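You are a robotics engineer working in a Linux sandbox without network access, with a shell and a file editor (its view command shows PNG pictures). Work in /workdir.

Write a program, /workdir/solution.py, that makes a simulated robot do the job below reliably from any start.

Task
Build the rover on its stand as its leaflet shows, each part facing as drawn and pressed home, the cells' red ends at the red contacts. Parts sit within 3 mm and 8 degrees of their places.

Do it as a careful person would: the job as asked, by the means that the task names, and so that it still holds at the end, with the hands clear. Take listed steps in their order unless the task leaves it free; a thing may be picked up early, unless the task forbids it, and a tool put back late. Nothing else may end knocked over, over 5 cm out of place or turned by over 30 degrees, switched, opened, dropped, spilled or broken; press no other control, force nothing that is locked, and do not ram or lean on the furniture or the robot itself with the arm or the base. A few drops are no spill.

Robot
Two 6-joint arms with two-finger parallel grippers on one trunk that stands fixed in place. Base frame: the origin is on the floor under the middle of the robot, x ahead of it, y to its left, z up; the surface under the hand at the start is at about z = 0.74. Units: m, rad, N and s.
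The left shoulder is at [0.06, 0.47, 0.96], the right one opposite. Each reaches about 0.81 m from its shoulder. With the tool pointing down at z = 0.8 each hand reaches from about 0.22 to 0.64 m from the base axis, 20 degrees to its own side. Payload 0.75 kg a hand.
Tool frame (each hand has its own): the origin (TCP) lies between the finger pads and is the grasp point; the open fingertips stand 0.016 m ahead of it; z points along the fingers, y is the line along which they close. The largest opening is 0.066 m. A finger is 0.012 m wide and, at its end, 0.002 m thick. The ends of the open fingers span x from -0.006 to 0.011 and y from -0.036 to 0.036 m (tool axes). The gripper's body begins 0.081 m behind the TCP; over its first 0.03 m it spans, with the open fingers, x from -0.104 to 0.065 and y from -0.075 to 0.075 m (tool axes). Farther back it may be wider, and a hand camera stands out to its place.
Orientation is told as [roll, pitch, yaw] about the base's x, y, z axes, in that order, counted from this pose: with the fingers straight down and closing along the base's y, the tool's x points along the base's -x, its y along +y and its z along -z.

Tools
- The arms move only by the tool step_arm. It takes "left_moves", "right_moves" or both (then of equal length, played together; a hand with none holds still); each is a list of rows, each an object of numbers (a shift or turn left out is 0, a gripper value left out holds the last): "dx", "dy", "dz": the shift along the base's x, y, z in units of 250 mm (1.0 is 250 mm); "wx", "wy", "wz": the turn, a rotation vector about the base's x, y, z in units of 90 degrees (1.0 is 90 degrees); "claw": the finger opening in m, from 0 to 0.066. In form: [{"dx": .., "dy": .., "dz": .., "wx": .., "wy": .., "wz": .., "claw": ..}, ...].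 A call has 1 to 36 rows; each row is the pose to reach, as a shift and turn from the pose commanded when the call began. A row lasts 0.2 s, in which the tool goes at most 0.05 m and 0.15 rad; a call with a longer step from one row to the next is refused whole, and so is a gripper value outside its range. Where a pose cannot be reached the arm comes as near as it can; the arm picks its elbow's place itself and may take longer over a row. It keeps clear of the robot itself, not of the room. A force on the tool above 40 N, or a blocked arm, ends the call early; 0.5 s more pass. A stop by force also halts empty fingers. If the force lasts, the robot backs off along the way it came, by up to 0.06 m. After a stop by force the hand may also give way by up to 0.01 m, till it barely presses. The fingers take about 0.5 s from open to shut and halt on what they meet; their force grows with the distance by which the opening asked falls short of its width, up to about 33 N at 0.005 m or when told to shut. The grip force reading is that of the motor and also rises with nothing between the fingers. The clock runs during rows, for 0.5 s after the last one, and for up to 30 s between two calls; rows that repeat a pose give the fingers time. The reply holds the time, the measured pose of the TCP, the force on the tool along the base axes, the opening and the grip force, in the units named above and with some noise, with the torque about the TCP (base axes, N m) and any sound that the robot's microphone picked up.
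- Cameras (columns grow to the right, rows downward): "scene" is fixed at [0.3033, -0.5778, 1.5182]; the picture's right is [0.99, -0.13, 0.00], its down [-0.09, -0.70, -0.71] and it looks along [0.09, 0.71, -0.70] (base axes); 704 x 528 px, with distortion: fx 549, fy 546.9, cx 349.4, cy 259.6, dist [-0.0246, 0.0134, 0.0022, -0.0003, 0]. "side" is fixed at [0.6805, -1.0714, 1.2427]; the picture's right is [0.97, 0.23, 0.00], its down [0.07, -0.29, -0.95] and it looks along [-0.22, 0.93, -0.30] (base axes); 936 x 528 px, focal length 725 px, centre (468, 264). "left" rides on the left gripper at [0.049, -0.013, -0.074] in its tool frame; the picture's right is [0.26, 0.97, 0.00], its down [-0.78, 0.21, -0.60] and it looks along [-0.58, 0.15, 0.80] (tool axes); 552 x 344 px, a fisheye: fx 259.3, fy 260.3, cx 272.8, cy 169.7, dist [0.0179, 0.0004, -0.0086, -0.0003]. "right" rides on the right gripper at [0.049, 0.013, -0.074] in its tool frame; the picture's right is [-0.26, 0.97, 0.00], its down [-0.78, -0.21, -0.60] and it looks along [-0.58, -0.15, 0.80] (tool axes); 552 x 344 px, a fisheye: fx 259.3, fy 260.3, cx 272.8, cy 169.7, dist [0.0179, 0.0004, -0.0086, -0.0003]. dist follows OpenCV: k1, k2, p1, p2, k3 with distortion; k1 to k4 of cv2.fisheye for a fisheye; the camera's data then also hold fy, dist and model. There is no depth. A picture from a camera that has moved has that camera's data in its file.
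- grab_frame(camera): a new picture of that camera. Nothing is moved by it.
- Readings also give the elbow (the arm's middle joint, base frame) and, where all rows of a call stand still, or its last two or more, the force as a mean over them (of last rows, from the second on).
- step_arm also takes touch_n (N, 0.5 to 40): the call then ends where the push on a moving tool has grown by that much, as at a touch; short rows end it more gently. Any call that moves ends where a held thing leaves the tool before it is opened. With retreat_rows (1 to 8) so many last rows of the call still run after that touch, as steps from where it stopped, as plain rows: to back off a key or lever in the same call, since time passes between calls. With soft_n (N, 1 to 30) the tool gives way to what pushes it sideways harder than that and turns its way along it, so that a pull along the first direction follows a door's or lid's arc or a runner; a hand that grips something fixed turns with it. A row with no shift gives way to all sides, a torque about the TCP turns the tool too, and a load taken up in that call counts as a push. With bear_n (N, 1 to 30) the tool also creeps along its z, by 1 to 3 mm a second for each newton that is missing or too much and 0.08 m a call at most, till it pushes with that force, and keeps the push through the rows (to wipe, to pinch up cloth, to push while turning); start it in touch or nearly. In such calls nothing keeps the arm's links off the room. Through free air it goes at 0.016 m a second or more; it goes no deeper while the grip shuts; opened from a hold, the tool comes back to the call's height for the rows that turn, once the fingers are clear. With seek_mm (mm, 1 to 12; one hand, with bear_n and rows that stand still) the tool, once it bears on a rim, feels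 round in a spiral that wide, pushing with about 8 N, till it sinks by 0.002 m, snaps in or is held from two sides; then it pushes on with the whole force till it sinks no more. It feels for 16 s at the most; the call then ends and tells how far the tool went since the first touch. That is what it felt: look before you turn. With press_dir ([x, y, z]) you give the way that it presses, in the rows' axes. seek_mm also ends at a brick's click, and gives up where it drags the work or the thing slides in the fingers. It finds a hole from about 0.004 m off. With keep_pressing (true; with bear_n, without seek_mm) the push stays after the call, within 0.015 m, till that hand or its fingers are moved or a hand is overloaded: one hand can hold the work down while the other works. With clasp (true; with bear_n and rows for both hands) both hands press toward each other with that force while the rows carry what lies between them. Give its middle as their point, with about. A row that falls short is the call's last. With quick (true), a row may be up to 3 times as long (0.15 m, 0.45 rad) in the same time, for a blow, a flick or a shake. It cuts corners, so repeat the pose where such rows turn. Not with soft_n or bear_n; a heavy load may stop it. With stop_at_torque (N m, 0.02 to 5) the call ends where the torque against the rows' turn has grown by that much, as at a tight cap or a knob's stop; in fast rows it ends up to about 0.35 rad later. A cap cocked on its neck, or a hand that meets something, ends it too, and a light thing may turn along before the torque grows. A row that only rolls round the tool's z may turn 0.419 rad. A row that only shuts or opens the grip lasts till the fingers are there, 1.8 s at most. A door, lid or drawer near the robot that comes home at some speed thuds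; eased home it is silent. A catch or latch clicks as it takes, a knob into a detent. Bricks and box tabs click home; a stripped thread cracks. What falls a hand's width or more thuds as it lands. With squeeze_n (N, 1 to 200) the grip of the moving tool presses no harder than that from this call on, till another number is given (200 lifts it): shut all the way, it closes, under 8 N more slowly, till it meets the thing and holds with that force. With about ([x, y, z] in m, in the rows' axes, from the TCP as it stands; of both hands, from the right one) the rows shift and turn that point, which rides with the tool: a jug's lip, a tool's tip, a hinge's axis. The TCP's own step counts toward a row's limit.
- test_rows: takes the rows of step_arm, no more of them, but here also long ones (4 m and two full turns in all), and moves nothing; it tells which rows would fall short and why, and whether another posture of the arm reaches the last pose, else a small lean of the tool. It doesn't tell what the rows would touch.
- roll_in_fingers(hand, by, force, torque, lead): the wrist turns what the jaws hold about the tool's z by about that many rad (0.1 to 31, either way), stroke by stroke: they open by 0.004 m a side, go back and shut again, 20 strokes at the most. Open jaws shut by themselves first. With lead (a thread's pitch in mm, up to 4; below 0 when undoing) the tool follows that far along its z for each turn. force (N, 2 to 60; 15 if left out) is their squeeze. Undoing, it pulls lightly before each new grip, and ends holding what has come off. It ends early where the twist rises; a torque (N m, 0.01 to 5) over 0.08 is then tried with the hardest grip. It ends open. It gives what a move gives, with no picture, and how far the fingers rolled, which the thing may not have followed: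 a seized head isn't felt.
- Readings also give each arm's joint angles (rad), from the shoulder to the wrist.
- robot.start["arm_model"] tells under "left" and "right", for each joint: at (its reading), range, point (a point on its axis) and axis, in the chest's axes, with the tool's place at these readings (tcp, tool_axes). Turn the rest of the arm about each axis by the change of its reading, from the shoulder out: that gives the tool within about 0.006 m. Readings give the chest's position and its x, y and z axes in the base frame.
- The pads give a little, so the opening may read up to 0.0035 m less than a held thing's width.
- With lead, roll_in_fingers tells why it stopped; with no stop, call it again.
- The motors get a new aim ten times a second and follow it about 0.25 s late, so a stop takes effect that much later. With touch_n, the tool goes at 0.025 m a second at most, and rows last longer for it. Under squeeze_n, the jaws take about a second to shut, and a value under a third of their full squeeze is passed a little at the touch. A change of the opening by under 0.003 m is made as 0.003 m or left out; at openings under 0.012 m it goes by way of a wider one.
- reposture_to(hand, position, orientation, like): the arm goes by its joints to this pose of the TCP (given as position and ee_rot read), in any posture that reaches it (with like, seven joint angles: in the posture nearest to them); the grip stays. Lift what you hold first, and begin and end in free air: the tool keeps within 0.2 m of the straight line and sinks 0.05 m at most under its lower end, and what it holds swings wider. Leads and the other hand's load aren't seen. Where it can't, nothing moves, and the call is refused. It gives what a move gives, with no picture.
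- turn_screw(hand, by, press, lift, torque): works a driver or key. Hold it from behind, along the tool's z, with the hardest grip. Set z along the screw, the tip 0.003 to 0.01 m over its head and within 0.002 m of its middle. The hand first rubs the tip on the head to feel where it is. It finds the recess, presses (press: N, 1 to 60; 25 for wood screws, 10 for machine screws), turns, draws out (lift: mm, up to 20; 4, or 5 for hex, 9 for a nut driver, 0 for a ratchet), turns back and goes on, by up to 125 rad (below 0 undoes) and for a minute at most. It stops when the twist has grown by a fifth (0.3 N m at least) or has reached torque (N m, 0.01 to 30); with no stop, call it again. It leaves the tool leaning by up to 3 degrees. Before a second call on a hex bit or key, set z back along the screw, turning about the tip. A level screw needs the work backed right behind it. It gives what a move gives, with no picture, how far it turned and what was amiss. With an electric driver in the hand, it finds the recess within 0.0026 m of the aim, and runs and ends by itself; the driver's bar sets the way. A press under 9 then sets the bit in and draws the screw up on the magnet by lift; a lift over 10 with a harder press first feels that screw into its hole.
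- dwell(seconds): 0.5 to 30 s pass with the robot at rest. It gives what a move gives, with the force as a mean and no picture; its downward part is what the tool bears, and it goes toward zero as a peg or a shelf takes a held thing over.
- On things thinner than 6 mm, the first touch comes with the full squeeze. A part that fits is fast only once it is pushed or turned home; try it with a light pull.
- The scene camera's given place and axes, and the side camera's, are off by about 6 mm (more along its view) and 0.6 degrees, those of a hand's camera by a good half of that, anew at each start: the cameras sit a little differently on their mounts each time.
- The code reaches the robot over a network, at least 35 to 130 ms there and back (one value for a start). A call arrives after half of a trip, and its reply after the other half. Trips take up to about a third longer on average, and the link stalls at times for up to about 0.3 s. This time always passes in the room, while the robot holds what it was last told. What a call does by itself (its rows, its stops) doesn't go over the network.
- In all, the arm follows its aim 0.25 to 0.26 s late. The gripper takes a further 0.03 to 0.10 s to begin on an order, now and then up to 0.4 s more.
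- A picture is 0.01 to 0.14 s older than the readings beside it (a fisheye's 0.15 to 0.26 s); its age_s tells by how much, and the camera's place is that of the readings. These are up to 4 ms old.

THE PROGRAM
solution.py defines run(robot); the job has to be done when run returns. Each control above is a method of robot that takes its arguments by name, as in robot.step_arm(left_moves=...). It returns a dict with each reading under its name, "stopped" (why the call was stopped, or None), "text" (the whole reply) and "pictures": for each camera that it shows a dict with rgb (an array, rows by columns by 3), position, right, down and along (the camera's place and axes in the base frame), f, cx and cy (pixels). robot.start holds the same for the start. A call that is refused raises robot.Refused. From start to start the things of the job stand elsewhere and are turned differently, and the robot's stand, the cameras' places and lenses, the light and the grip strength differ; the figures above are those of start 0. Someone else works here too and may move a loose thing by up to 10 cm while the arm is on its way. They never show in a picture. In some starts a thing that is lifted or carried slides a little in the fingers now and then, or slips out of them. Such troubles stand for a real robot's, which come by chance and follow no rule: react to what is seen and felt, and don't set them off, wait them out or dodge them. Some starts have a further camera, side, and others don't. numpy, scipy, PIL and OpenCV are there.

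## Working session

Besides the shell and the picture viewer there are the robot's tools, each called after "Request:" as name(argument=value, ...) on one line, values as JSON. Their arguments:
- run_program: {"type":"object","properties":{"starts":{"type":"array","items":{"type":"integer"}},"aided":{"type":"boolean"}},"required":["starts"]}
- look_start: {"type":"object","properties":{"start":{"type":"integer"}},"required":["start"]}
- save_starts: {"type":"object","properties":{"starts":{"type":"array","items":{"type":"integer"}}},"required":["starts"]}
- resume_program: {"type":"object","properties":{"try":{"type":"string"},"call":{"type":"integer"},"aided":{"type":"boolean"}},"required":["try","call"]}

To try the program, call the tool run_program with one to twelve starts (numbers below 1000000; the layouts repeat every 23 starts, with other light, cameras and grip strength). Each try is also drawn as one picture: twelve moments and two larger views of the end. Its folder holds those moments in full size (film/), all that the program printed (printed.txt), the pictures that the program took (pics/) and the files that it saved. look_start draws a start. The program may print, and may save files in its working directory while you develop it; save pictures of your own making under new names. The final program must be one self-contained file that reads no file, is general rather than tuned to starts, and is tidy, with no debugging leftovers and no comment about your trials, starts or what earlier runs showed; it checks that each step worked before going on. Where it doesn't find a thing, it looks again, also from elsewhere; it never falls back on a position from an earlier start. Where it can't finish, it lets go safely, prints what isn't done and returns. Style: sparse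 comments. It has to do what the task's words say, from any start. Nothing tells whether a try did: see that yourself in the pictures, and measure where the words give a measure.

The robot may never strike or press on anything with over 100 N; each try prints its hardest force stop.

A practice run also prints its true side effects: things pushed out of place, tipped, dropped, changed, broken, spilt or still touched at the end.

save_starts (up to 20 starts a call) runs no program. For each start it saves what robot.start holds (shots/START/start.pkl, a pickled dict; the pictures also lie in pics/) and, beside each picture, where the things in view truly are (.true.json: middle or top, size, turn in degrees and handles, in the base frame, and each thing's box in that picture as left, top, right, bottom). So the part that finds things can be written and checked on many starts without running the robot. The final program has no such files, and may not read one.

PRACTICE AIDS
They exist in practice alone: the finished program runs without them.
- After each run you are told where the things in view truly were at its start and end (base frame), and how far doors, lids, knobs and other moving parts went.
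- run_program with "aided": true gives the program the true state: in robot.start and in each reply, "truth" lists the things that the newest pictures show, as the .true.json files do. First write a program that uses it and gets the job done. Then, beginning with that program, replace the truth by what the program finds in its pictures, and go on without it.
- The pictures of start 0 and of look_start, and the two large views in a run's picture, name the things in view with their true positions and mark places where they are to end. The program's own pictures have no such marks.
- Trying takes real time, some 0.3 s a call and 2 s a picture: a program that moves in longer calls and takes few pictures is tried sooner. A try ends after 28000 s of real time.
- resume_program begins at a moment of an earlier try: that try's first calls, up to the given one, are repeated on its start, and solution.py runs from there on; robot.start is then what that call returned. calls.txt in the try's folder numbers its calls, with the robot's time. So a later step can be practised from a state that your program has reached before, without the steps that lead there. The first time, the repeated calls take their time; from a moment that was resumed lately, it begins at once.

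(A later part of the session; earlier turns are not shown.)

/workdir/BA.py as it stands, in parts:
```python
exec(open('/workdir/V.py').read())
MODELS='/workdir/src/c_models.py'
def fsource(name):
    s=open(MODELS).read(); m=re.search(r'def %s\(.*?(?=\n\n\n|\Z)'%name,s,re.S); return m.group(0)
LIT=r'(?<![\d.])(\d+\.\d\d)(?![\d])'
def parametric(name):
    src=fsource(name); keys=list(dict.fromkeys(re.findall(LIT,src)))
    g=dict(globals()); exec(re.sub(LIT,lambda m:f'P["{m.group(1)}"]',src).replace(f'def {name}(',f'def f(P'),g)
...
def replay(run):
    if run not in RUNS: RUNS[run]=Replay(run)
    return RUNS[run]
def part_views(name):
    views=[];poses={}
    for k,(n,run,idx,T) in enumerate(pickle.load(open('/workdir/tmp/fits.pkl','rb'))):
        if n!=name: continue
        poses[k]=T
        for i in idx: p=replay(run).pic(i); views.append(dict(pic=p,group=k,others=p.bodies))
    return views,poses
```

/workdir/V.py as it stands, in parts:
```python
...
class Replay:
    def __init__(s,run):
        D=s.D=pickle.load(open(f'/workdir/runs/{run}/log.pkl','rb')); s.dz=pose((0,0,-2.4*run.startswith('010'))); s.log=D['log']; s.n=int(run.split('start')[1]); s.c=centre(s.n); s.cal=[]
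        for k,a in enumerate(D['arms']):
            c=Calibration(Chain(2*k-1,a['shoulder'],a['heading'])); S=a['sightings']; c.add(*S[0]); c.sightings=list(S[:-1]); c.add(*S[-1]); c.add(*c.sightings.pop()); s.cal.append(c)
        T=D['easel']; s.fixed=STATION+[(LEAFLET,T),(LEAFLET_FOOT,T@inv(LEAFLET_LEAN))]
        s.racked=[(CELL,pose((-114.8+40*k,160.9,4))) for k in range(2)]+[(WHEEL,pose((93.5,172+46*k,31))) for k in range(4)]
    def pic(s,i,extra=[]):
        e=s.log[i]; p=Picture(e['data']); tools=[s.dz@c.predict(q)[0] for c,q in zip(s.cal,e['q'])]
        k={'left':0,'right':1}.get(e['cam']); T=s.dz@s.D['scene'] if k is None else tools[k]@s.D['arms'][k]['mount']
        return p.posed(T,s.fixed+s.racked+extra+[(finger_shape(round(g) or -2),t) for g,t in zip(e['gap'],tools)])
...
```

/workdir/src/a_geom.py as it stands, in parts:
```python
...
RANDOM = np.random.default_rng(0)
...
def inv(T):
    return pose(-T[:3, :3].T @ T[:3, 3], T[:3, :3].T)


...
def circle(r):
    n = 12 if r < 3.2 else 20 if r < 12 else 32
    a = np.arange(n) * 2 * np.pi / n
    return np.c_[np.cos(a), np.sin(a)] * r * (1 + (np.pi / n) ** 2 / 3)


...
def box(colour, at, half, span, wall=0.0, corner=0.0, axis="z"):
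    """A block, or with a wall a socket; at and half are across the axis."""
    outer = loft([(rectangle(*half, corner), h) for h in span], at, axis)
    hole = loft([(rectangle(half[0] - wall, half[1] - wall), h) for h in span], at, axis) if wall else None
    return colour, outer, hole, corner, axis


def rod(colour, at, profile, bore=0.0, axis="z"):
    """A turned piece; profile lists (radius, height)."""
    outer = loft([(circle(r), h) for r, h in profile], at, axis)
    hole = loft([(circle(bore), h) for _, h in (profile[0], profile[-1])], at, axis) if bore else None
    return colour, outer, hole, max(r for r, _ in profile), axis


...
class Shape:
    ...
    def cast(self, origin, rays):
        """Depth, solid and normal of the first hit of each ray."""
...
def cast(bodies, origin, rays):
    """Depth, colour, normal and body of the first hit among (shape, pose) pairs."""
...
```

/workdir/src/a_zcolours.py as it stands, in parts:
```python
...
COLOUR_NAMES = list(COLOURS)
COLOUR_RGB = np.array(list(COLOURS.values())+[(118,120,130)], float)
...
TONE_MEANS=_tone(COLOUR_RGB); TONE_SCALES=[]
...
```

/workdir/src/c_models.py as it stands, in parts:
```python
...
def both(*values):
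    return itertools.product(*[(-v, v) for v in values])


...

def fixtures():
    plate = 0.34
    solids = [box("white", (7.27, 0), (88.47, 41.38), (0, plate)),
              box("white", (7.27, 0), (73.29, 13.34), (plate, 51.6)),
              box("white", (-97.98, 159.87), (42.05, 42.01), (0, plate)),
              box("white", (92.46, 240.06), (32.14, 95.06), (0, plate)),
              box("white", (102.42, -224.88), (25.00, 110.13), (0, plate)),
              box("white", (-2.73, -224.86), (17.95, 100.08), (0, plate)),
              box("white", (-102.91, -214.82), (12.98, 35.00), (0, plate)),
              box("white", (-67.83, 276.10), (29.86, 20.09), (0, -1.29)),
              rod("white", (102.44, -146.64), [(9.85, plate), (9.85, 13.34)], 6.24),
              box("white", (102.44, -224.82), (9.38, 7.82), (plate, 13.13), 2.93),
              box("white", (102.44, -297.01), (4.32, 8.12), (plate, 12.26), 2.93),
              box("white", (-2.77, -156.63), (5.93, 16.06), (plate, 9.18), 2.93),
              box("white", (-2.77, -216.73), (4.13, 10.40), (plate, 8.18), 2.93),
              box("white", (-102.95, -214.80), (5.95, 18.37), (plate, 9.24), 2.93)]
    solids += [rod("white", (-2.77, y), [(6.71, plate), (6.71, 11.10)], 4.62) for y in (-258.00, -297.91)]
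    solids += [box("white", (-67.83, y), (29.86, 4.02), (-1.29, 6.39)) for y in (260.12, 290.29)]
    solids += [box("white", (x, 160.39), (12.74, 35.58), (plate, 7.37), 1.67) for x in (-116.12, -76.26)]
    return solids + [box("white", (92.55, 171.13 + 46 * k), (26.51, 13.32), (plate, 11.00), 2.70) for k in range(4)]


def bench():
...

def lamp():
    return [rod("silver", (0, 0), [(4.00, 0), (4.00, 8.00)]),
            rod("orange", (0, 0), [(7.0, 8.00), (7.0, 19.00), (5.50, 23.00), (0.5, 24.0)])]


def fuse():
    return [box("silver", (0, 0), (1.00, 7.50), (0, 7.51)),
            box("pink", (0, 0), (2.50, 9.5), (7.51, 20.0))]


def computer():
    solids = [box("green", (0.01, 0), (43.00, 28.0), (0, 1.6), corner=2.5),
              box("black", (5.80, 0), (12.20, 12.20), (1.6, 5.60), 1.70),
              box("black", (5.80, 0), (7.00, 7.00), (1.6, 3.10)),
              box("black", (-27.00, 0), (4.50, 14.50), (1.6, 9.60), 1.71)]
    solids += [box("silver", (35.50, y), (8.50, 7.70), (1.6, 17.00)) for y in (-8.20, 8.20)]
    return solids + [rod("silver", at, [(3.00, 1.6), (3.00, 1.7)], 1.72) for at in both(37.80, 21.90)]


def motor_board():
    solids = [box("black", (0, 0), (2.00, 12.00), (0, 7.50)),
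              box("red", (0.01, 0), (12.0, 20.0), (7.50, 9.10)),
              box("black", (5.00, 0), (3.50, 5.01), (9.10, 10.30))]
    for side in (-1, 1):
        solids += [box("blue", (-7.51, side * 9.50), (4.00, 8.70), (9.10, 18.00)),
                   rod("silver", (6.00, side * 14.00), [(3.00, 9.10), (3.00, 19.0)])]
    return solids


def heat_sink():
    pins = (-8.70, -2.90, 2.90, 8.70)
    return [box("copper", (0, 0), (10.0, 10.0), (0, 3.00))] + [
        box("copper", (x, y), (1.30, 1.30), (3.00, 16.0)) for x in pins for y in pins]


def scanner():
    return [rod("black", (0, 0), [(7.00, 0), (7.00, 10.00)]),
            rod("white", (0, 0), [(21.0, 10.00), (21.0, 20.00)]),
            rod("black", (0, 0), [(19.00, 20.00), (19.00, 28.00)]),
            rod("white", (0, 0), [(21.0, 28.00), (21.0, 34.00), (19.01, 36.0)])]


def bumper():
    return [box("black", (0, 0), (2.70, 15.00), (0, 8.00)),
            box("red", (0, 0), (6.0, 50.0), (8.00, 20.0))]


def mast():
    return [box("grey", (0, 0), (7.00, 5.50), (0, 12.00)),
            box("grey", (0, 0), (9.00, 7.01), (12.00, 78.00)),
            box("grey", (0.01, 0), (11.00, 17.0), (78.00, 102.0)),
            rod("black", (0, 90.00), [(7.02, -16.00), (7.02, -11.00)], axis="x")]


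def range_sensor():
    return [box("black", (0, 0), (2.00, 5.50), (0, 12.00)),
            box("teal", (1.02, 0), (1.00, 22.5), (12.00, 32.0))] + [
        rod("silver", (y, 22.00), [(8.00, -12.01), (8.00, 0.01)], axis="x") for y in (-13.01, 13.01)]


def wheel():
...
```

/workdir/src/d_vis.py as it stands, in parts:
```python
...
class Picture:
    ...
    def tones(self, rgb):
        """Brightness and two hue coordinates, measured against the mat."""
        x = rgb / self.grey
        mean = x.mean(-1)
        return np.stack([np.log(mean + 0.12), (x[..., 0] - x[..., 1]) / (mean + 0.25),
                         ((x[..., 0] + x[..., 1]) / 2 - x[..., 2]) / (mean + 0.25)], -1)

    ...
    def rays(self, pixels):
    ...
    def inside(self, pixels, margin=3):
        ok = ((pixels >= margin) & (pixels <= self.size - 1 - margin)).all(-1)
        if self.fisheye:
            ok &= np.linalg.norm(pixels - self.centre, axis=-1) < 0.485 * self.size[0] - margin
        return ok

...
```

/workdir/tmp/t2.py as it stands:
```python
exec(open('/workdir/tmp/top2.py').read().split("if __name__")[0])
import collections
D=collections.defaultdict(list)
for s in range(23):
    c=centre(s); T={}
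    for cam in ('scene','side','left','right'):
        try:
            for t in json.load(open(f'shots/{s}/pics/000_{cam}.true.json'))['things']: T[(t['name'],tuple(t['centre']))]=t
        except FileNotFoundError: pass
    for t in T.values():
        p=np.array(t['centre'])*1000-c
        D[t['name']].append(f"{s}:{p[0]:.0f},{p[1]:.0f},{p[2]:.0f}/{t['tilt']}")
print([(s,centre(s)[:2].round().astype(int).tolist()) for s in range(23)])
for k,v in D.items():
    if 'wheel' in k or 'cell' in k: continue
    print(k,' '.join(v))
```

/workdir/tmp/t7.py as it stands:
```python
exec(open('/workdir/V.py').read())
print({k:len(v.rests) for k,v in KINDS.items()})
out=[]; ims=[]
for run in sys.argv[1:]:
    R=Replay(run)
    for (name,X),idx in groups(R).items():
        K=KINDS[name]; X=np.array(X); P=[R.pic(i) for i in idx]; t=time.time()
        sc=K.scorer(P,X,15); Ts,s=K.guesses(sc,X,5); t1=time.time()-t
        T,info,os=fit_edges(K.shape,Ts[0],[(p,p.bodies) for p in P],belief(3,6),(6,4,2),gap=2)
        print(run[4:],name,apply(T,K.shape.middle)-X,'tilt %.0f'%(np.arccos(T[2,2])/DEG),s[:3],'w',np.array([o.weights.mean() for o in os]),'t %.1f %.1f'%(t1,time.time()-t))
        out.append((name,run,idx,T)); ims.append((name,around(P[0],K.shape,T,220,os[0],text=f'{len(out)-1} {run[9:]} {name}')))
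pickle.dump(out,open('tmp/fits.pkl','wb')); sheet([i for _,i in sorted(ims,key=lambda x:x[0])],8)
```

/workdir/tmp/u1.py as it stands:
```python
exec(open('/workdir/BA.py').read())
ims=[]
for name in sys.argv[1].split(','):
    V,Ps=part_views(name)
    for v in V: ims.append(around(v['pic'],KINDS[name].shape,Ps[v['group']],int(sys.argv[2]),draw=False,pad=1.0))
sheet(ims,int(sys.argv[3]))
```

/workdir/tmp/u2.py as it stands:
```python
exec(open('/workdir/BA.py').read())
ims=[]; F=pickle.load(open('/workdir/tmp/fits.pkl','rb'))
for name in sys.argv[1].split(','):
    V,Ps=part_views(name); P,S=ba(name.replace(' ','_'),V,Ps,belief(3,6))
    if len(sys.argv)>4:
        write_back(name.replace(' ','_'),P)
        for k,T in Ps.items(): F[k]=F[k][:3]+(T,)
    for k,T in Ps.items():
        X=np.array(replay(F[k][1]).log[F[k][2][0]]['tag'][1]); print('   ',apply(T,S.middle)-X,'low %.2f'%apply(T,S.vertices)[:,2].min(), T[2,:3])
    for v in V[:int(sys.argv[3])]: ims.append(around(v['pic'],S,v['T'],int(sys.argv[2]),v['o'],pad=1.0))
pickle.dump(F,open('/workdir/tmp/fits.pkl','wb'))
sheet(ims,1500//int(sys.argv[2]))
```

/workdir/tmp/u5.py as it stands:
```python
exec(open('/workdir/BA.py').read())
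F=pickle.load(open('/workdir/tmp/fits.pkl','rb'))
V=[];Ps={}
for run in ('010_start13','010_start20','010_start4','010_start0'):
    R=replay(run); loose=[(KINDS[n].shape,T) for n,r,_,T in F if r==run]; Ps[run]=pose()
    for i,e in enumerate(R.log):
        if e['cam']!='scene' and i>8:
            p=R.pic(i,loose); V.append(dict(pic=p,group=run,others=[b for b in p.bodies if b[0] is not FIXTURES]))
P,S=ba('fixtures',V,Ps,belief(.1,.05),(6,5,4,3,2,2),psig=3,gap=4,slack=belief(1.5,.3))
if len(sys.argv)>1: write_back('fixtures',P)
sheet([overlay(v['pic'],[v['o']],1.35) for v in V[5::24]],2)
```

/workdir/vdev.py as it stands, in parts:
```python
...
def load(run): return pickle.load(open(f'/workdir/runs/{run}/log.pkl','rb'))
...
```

View /workdir/tmp/a.png

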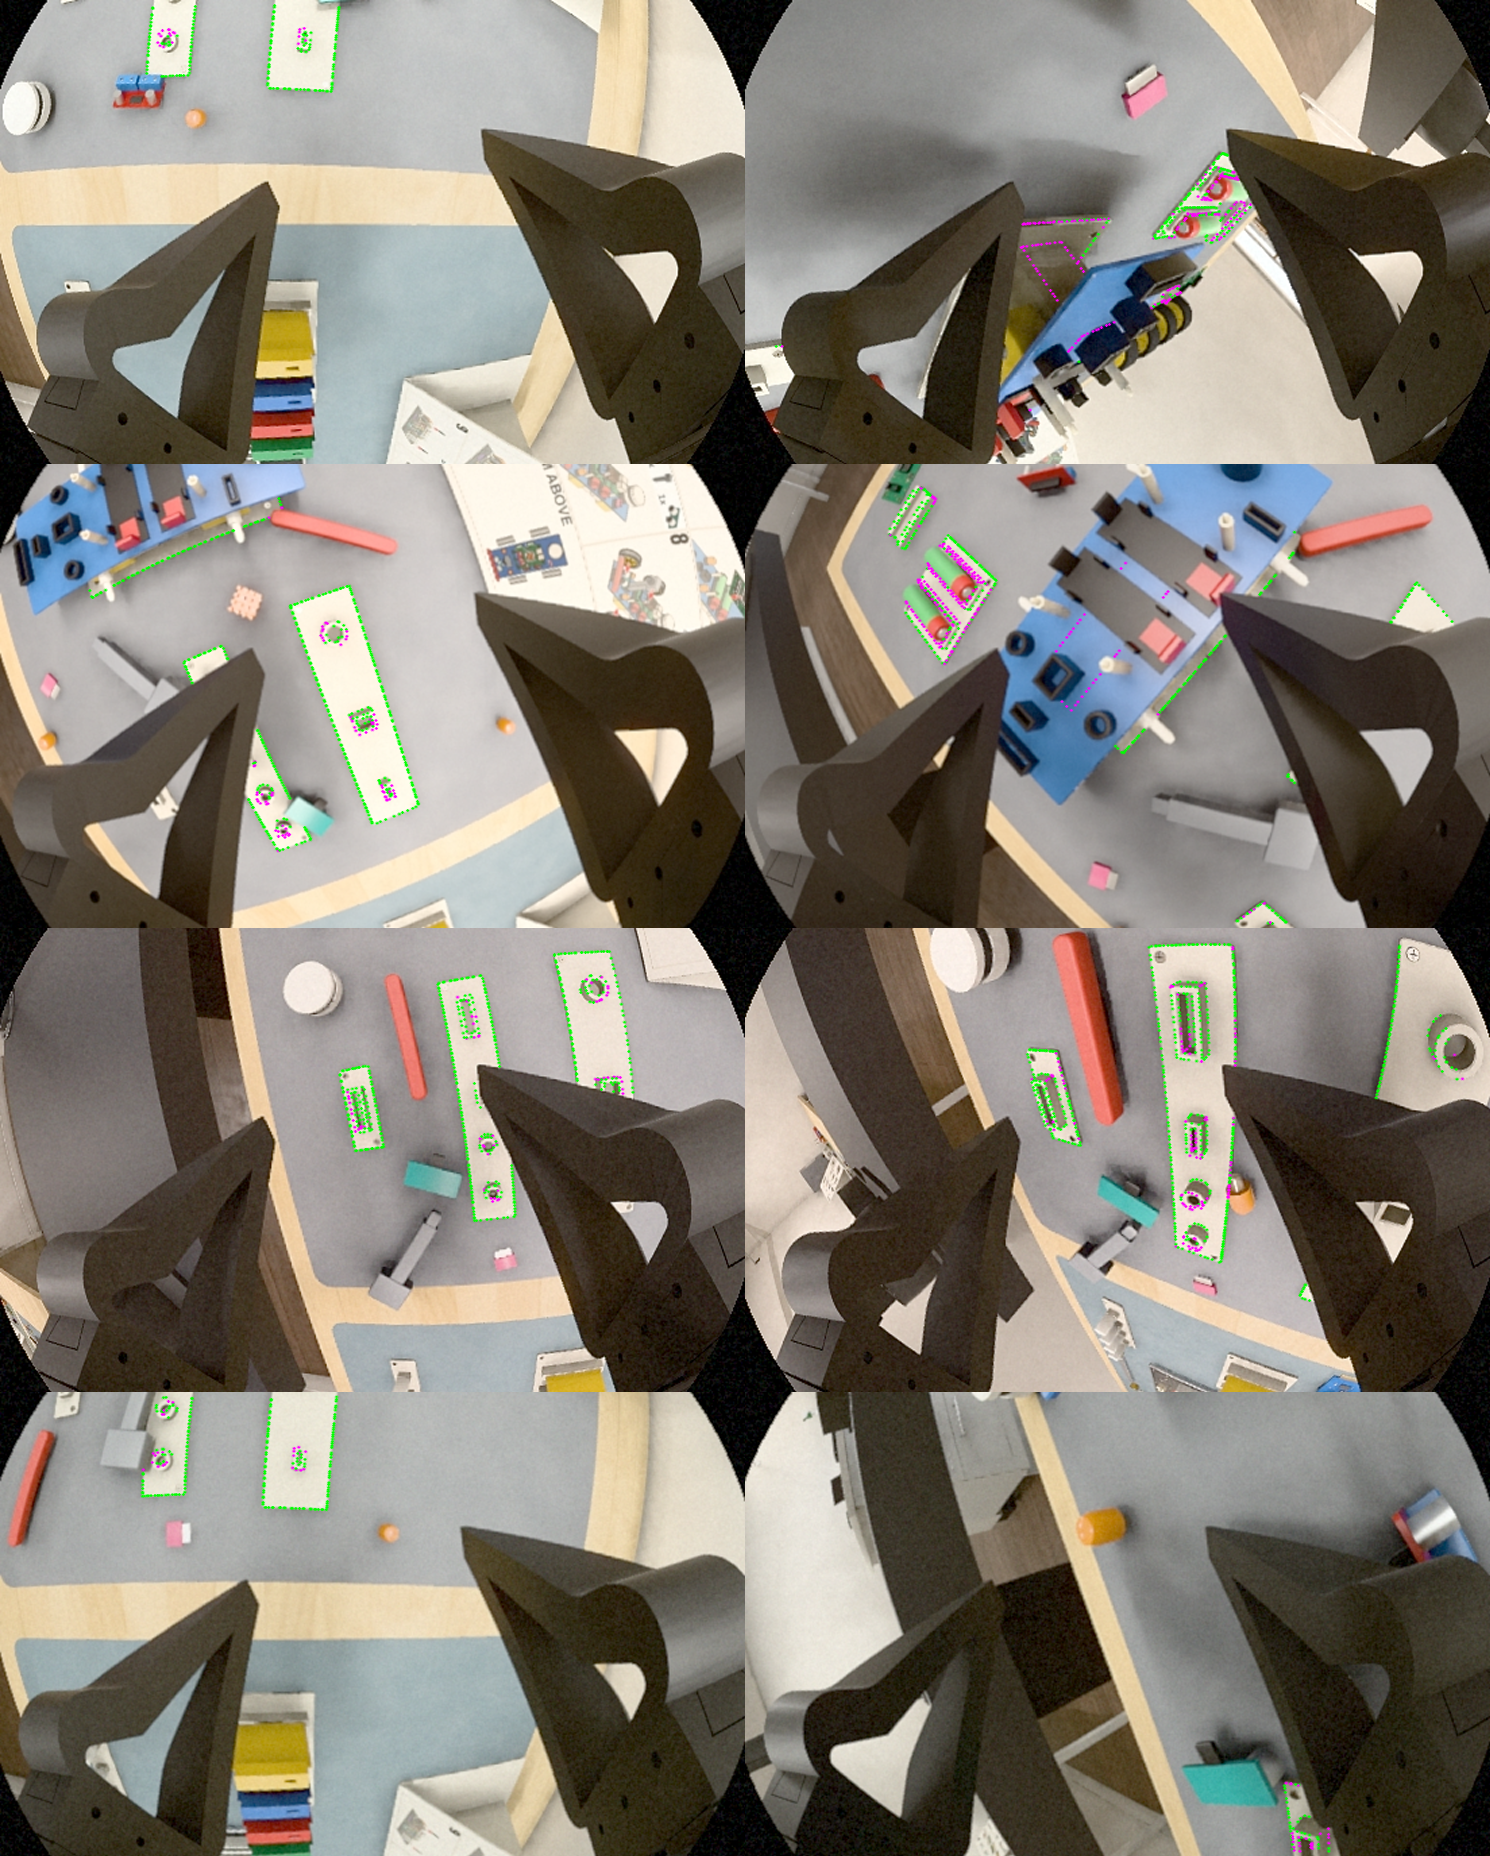

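```bash
cd /workdir; python - <<'E'
import re,pickle
s=open('src/c_models.py').read()
def rep(name,new):
    global s
    m=re.search(r'def %s\(.*?(?=\n\n\n|\Z)'%name,s,re.S); s=s.replace(m.group(0),new.strip('\n'))
rep('fixtures','''
def fixtures():
    plate = 4.0
    solids = [box("white", (7.27, 0), (88.00, 41.00), (0, plate)),
              box("white", (7.27, 0), (73.0, 14.0), (plate, 51.0)),
              box("white", (-98.00, 159.90), (42.00, 42.01), (0, plate)),
              box("white", (92.50, 240.00), (32.00, 95.00), (0, plate)),
              box("white", (102.40, -224.90), (25.00, 110.00), (0, plate)),
              box("white", (-2.75, -224.90), (18.00, 100.00), (0, plate)),
              box("white", (-102.90, -214.80), (13.00, 35.00), (0, plate)),
              box("white", (-67.80, 275.50), (30.00, 20.00), (0, plate)),
              rod("white", (102.40, -146.60), [(9.85, plate), (9.85, 17.00)], 6.30),
              box("white", (102.40, -224.80), (9.40, 7.80), (plate, 16.01), 2.90),
              box("white", (102.40, -297.00), (4.30, 8.10), (plate, 16.02), 2.90),
              box("white", (-2.75, -156.60), (5.90, 16.00), (plate, 12.00), 2.90),
              box("white", (-2.75, -216.70), (4.10, 10.40), (plate, 12.01), 2.90),
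              box("white", (-102.90, -214.80), (5.95, 18.30), (plate, 12.02), 2.90)]
    solids += [rod("white", (-2.75, y), [(6.70, plate), (6.70, 13.03)], 4.00) for y in (-258.00, -298.00)]
    solids += [box("white", (-67.80, y), (30.00, 4.02), (plate, 10.03)) for y in (260.00, 291.00)]
    solids += [box("white", (x, 160.40), (12.70, 35.50), (plate, 10.00), 2.41) for x in (-116.10, -76.20)]
    return solids + [box("white", (92.50, 171.10 + 46 * k), (26.50, 13.30), (plate, 14.00), 2.70) for k in range(4)]
''')
open('src/c_models.py','w').write(s)
E
sed -i 's/psig=3,gap=4,slack=belief(1.5,.3)/psig=2,gap=4,slack=belief((1.2,1.2,.3),.2)/; s/(6,5,4,3,2,2)/(4,3,2,2)/' tmp/u5.py; python tmp/u5.py w; python tmp/u1.py mast 370 4
```

```text
fixtures w 0.55 rms 0.36 7.27>7.26 88.00>88.00 41.00>41.15 98.00>97.40 159.90>159.40 42.00>41.83 42.01>41.79 92.50>92.00 240.00>239.12 32.00>31.92 95.00>94.55 102.40>101.97 224.90>224.08 25.00>24.86 110.00>109.72 2.75>2.74 18.00>17.87 100.00>99.66 102.90>102.50 214.80>214.03 13.00>12.91 35.00>34.83 67.80>67.42 275.50>275.23 30.00>29.68 20.00>19.46 146.60>146.16 9.85>9.78 17.00>16.80 6.30>6.20 224.80>224.04 9.40>9.31 7.80>7.78 16.01>16.69 2.90>2.91 297.00>296.00 4.30>4.28 8.10>8.11 16.02>15.69 156.60>156.11 5.90>5.89 16.00>16.00 12.00>12.79 216.70>215.99 4.10>4.09 10.40>10.38 12.01>11.73 5.95>5.91 18.30>18.29 12.02>12.79 6.70>7.31 13.03>12.88 4.00>3.68 258.00>258.00 298.00>297.98 4.02>4.04 10.03>10.23 260.00>258.94 291.00>288.93 160.40>160.40? 12.70>11.53? 35.50>35.48? 10.00>11.25? 2.41>0.35? 116.10>116.57? 76.20>76.90? 171.10>171.10? 26.50>26.50? 13.30>13.30? 14.00>14.00? 2.70>2.70?
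```

View /workdir/tmp/a.png

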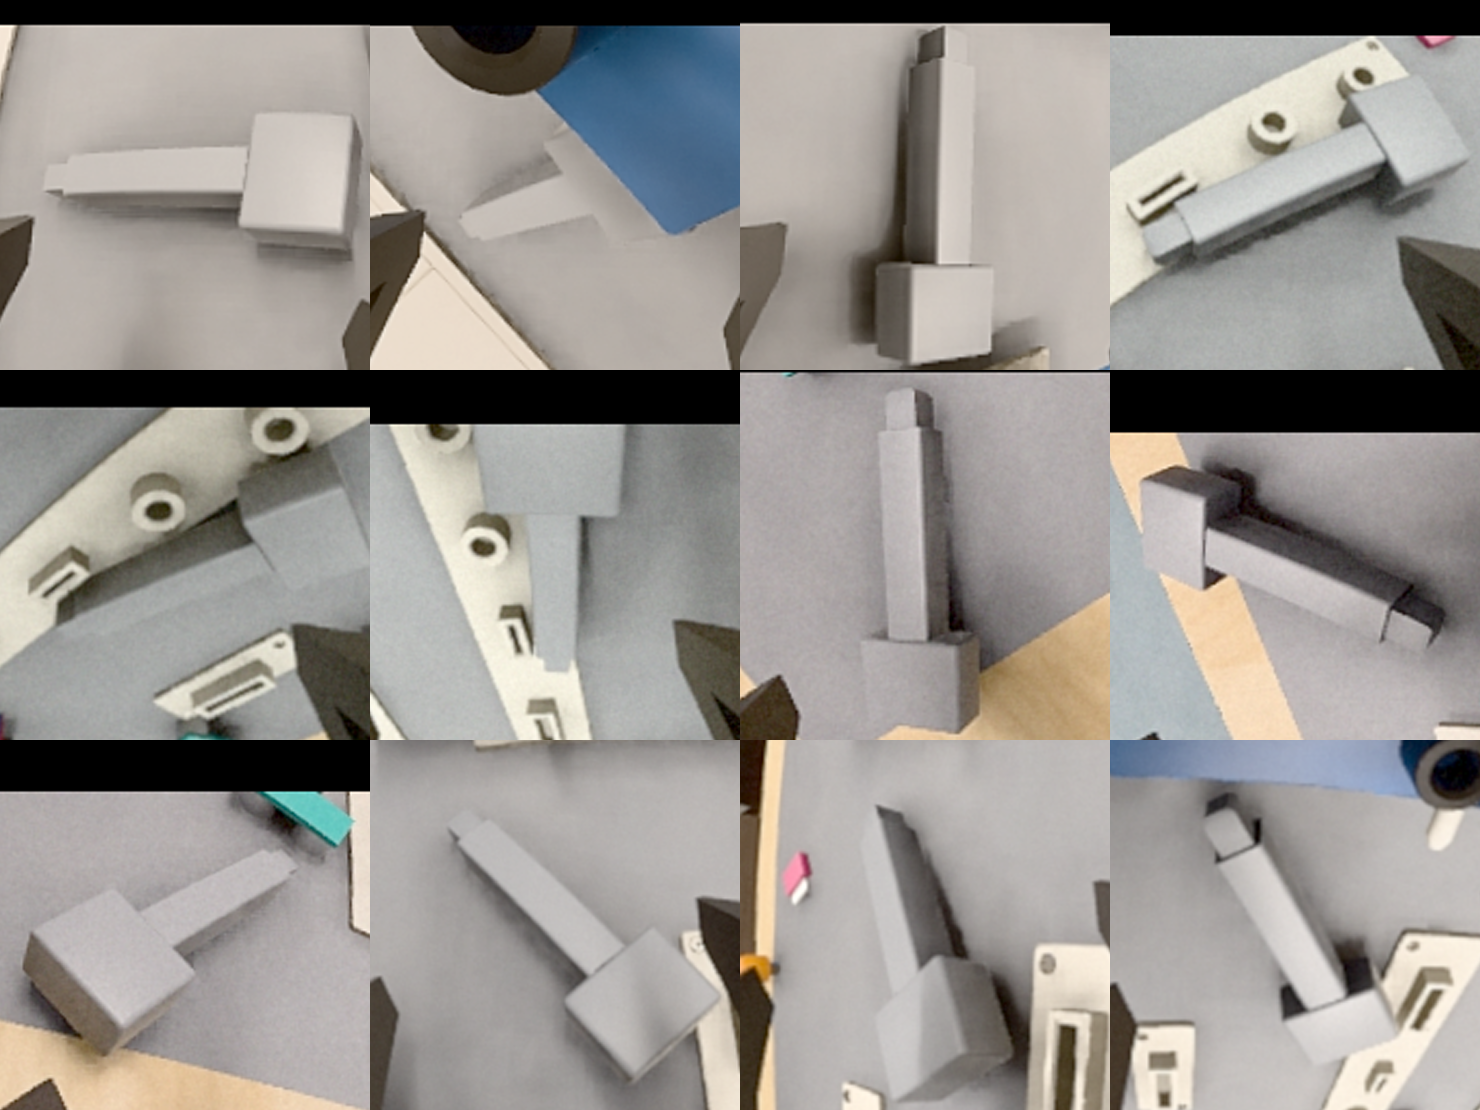

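```bash
cd /workdir; python - <<'E'
import re,pickle
s=open('src/c_models.py').read()
def rep(name,new):
    global s
    m=re.search(r'def %s\(.*?(?=\n\n\n|\Z)'%name,s,re.S); s=s.replace(m.group(0),new.strip('\n'))
rep('fixtures','''
def fixtures():
    plates = [((7.3, 0), (88, 41.2)), ((-97.5, 159.5), (42, 42)), ((92.1, 239.3), (32, 95)), ((102.1, -224.2), (25, 110)),
              ((-2.7, -224.2), (18, 100)), ((-102.6, -214.2), (13, 35)), ((-67.5, 274.6), (30, 19.5))]
    pockets = [((102.1, -224.2), (9.3, 7.8), 16.7), ((102.1, -296.2), (4.3, 8.1), 15.7), ((-2.7, -156.2), (5.9, 16), 12.8),
               ((-2.7, -216.2), (4.1, 10.4), 11.7), ((-102.6, -214.2), (5.9, 18.3), 12.8)]
    pockets += [((x, 159.8), (12.5, 35.8), 10) for x in (-115.7, -75.7)]
    pockets += [((92.2, 171 + 46 * k), (26.5, 13.4), 14) for k in range(4)]
    solids = [box("white", at, half, (0, 4)) for at, half in plates]
    solids += [box("white", at, half, (4, top), 2.9) for at, half, top in pockets]
    solids += [rod("white", (-2.7, y), [(7.0, 4), (7.0, 12.9)], 3.8) for y in (-258.1, -298.1)]
    solids += [box("white", (-67.5, y), (30, 4), (4, 10)) for y in (259.1, 289.5)]
    return solids + [rod("white", (102.1, -146.2), [(9.8, 4), (9.8, 16.8)], 6.3), box("white", (7.3, 0), (73, 14), (4, 51))]
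''')
rep('lamp','''
def lamp():
    return [rod("silver", (0, 0), [(3.5, 0), (3.5, 8.0)]),
            rod("orange", (0, 0), [(7.0, 8.0), (7.0, 19.0), (5.6, 22.8), (0.5, 24.0)])]
''')
rep('fuse','''
def fuse():
    return [box("silver", (0, 0), (0.8, 7.3), (0, 7.0)),
            box("pink", (0, 0), (2.5, 9.5), (7.0, 20.0))]
''')
rep('computer','''
def computer():
    solids = [box("green", (0, 0), (44.0, 28.0), (0, 1.6), corner=2.5),
              box("black", (6.0, 0), (12.2, 12.2), (1.6, 6.2), 1.8),
              box("black", (6.0, 0), (7.5, 7.5), (1.6, 2.4)),
              box("black", (-27.0, 0), (4.6, 14.7), (1.6, 9.6), 1.8)]
    solids += [box("silver", (35.5, y), (8.4, 7.2), (1.6, 16.6)) for y in (-8.0, 8.0)]
    return solids + [rod("silver", at, [(3.2, 1.6), (3.2, 1.7)], 1.6) for at in both(38.0, 22.0)]
''')
rep('motor_board','''
def motor_board():
    solids = [box("black", (0, 0), (2.2, 12.5), (0, 7.5)),
              box("red", (-0.01, 0), (12.0, 20.0), (7.5, 9.1)),
              box("black", (5.70, 0), (3.5, 5.5), (9.1, 9.9))]
    for side in (-1, 1):
        solids += [box("blue", (-7.20, side * 10.0), (4.3, 9.0), (9.1, 18.7)),
                   rod("silver", (6.80, side * 14.0), [(3.4, 9.1), (3.4, 19.0)])]
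    return solids
''')
rep('heat_sink','''
def heat_sink():
    pins = (-8.7, -2.9, 2.9, 8.7)
    return [box("copper", (0, 0), (10.0, 10.0), (0, 5.0))] + [
        box("copper", (x, y), (1.3, 1.3), (5.0, 16.0)) for x in pins for y in pins]
''')
rep('scanner','''
def scanner():
    return [rod("black", (0, 0), [(6.0, 0), (6.0, 12.0)]),
            rod("white", (0, 0), [(21.0, 12.0), (21.0, 21.8)]),
            rod("black", (0, 0), [(19.3, 21.8), (19.3, 28.8)]),
            rod("white", (0, 0), [(21.0, 28.8), (21.0, 33.8), (19.1, 36.0)])]
''')
rep('bumper','''
def bumper():
    return [box("black", (0, 0), (2.6, 15.0), (0, 8.0)),
            box("red", (0.01, 0), (6.0, 50.0), (8.0, 20.0), corner=3.0)]
''')
rep('mast','''
def mast():
    return [box("grey", (0, 0), (6.0, 4.5), (0, 12.0)),
            box("grey", (0, 0), (8.0, 6.6), (12.0, 74.60)),
            box("grey", (-3.00, 0), (12.00, 17.0), (74.60, 102.0)),
            rod("black", (0, 88.0), [(7.0, -18.0), (7.0, -14.0)], axis="x")]
''')
rep('range_sensor','''
def range_sensor():
    return [box("black", (0, 0), (1.2, 5.0), (0, 11.0)),
            box("teal", (0.01, 0), (1.2, 22.5), (11.0, 32.0))] + [
        rod("silver", (y, 21.8), [(8.0, -13.6), (8.0, -1.2)], axis="x") for y in (-13.0, 13.0)]
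''')
open('src/c_models.py','w').write(s)
s=open('V.py').read()
s=s.replace("(-114.8+40*k,160.9,4)","(-115.7+40*k,159.8,4)").replace("(93.5,172+46*k,31)","(92.2,171+46*k,31)")
open('V.py','w').write(s)
E
python tmp/t7.py 010_start13 010_start0 010_start4 010_start20 >/dev/null; python tmp/u2.py "motor board,bumper,mast,range sensor" 250 6; python tmp/t2.py 2>/dev/null | head -5
```

```text
motor_board w 0.53 rms 0.40 0.01>0.52 5.70>5.69 7.20>7.29 6.80>6.61
    [-1.05  0.8   0.5 ] low 0.76 [ 0.58 -0.    0.82]
    [-0.46 -0.59  0.3 ] low 0.29 [ 1.   -0.   -0.04]
    [-1.05 -0.43  0.2 ] low 0.20 [ 1.    0.   -0.04]
    [ 0.11 -1.93 -0.05] low -0.06 [ 1.    0.   -0.05]
bumper w 0.66 rms 0.40 0.01>1.15
    [-0.37  0.59  0.03] low -1.13 [ 1.   -0.01 -0.06]
    [-1.21  0.46 -2.48] low -2.52 [-0.01 -0.    1.  ]
    [-0.77  0.21 -1.23] low -1.29 [ 0.01 -0.    1.  ]
    [-1.64  0.21 -0.87] low -0.94 [-0.  0.  1.]
mast w 0.54 rms 0.47 74.60>74.74 3.00>3.50 12.00>12.68
    [-0.85 -1.95 -0.85] low -1.33 [0.99 0.   0.13]
    [-1.53  0.59 -1.45] low -1.63 [1.   0.   0.08]
    [ 0.16  0.8  -1.45] low -1.86 [ 0.99 -0.    0.14]
    [-0.6  -0.22 -0.75] low -1.16 [0.99 0.   0.14]
range_sensor w 0.56 rms 0.35 0.01>-0.07
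    [-1.54 -0.72  0.61] low 0.25 [0.99 0.15 0.04]
    [-0.67  0.5   0.03] low -0.46 [ 1.   -0.    0.02]
    [-0.97  0.22  0.54] low 0.00 [ 1.   -0.   -0.01]
    [-1.87  0.68 -0.7 ] low -0.72 [0.98 0.09 0.17]
```

View /workdir/tmp/a.png

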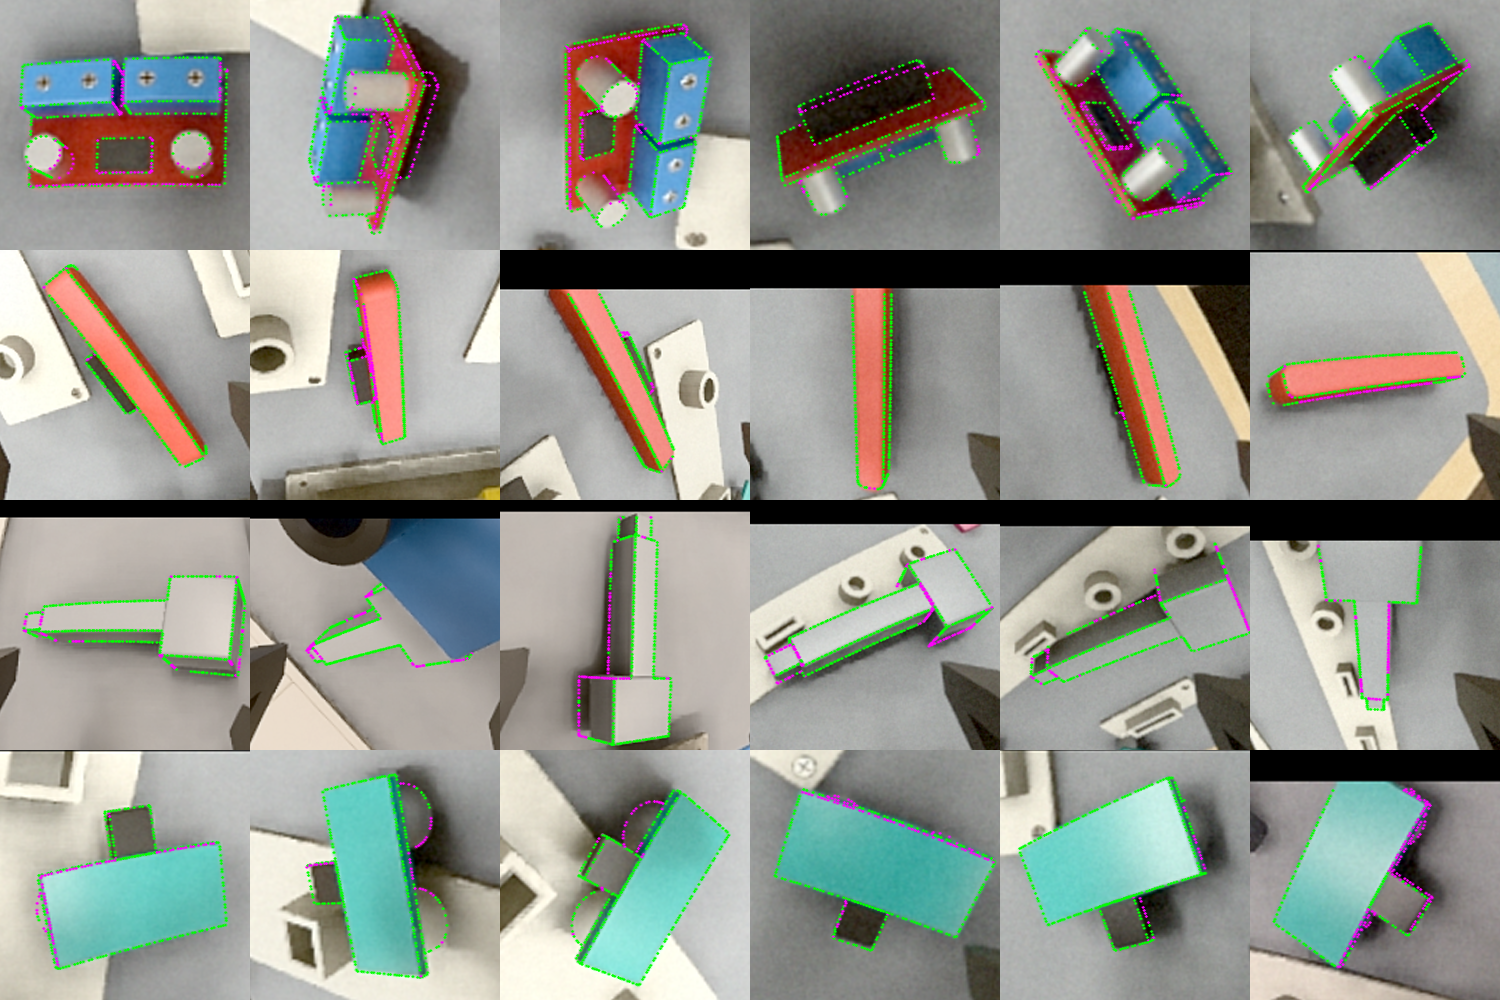

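```bash
cd /workdir; sed -i 's/box("red", (-0.01, 0), (12.0, 20.0)/box("red", (0, 0), (12.0, 20.0)/; s/box("black", (5.70, 0), (3.5, 5.5)/box("black", (6.0, 0), (3.5, 5.5)/; s/(-7.20, side \* 10.0)/(-7.0, side * 10.0)/; s/(6.80, side \* 14.0)/(7.0, side * 14.0)/; s/box("red", (0.01, 0), (6.0, 50.0)/box("red", (0, 0), (6.0, 50.0)/; s/box("teal", (0.01, 0)/box("teal", (0, 0)/; s/box("grey", (-3.00, 0), (12.00, 17.0)/box("grey", (-2.00, 0), (11.00, 17.0)/; s/\[(7.0, -18.0), (7.0, -14.0)\]/[(7.0, -18.0), (7.0, -12.0)]/' src/c_models.py
cat > tmp/u6.py <<'E'
exec(open('/workdir/BA.py').read())
F=pickle.load(open('/workdir/tmp/fits.pkl','rb'))
D={c:[] for c in range(len(COLOUR_NAMES))}
def gather(p,bodies):
    u,v=np.meshgrid(np.arange(p.size[0]),np.arange(p.size[1])); px=np.c_[u.ravel(),v.ravel()].astype(float)
    d,c,n,b=cast(bodies,p.T[:3,3],p.rays(px)); c[~p.inside(px,25 if p.fisheye else 3)|(d>(330 if p.fisheye else 2000))]=-1
    c=c.reshape(u.shape).astype(np.int16); ok=cv2.erode(c,np.ones((3,3)))==cv2.dilate(c,np.ones((3,3))); t=p.tones(p.smooth); b=b.reshape(u.shape)
    for k in D:
        for j in np.unique(b[c==k]):
            m=ok&(c==k)&(b==j)
            if m.sum()>8: D[k].append(t[m][RANDOM.integers(m.sum(),size=min(60,m.sum()//2))])
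for run in ('010_start13','010_start20','010_start4','010_start0'):
    R=replay(run); loose=[(KINDS[n].shape,T) for n,r,_,T in F if r==run]
    for i,e in enumerate(R.log):
        if i%2==0 and i<16: p=R.pic(i,loose); gather(p,p.bodies)
    for n,r,idx,T in F:
        if r==run:
            for i in idx[:2]: p=R.pic(i,[(KINDS[n].shape,T)]); gather(p,p.bodies)
pickle.dump(D,open('tmp/colours.pkl','wb'))
E
time python tmp/u6.py; cat > tmp/u7.py <<'E'
exec(open('/workdir/V.py').read())
D=pickle.load(open('tmp/colours.pkl','rb')); rows=[]
im=np.full((800,1600,3),255,np.uint8)
for k,name in enumerate(COLOUR_NAMES):
    X=np.vstack(D[k]); m=np.median(X,0); C=np.cov(X.T)
    for _ in range(40):
        d=np.einsum('ij,jk,ik->i',X-m,np.linalg.inv(C),X-m); w=(5+3)/(5+d); m=w@X/w.sum(); C=((X-m).T*w)@(X-m)/len(X)
    s=np.sqrt(np.diag(C)); print(name,len(X),m,s,(C/np.outer(s,s))[[0,0,1],[1,2,2]],'old',TONE_MEANS[k])
    col=tuple(int(x) for x in COLOUR_RGB[k][::-1]) if name!='white' else (200,150,255)
    for x in X[RANDOM.integers(len(X),size=700)]:
        cv2.circle(im,(int(300+x[1]*230),int(500-x[2]*230)),1,col,-1); cv2.circle(im,(int(1300+x[0]*230),int(500-x[2]*230)),1,col,-1)
cv2.imwrite('tmp/a.png',im)
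E
python tmp/u7.py
```

```text
blue 3922 [-0.04 -0.3  -0.54] [0.21 0.08 0.11] [0.3  0.22 0.97] old [-0.1  -0.56 -0.82]
black 8184 [-1.14  0.07  0.11] [0.41 0.06 0.13] [-0.2  -0.07  0.77] old [-1.04  0.01  0.01]
white 11654 [0.26 0.03 0.1 ] [0.32 0.02 0.04] [-0.54 -0.59  0.87] old [0.55 0.04 0.15]
red 5522 [-0.28  0.91  0.53] [0.36 0.26 0.16] [-0.52 -0.48  0.95] old [-0.12  1.34  0.73]
yellow 3110 [-0.39  0.22  0.87] [0.22 0.03 0.14] [0.03 0.31 0.82] old [0.13 0.18 1.02]
green 685 [-0.57 -0.63  0.08] [0.24 0.23 0.05] [ 0.55 -0.02  0.61] old [-0.33 -1.08  0.1 ]
lime 2188 [-0.04 -0.53  0.24] [0.2  0.11 0.04] [ 0.35 -0.74 -0.67] old [-0.   -0.73  0.35]
orange 1477 [-0.06  0.48  0.7 ] [0.26 0.11 0.24] [-0.72 -0.78  0.98] old [0.18 0.62 1.04]
copper 938 [-0.54  0.54  0.63] [0.38 0.11 0.12] [-0.41 -0.36  0.8 ] old [-0.19  0.63  0.81]
pink 743 [0.21 0.57 0.14] [0.2  0.13 0.02] [-0.59 -0.42  0.88] old [0.29 0.87 0.18]
teal 960 [ 0.06 -0.57 -0.23] [0.16 0.15 0.07] [0.55 0.5  0.99] old [ 0.07 -1.   -0.35]
silver 2025 [0.19 0.03 0.08] [0.38 0.04 0.06] [-0.11 -0.31  0.55] old [0.49 0.02 0.12]
grey 1200 [ 0.13 -0.   -0.  ] [0.26 0.01 0.02] [-0.61 -0.64  0.78] old [ 0.06 -0.    0.01]
mat 6600 [ 0.04 -0.   -0.  ] [0.17 0.01 0.01] [-0.34 -0.47  0.54] old [0.11 0.   0.  ]
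wood 5051 [0.31 0.14 0.29] [0.14 0.06 0.1 ] [0.14 0.07 0.96] old [0.44 0.19 0.42]
blind 6780 [-1.3   0.1   0.21] [0.37 0.04 0.06] [-0.5  -0.47  0.62] old [-1.26  0.01  0.03]
real	0m21.503s
user	0m38.715s
sys	0m3.310s
```

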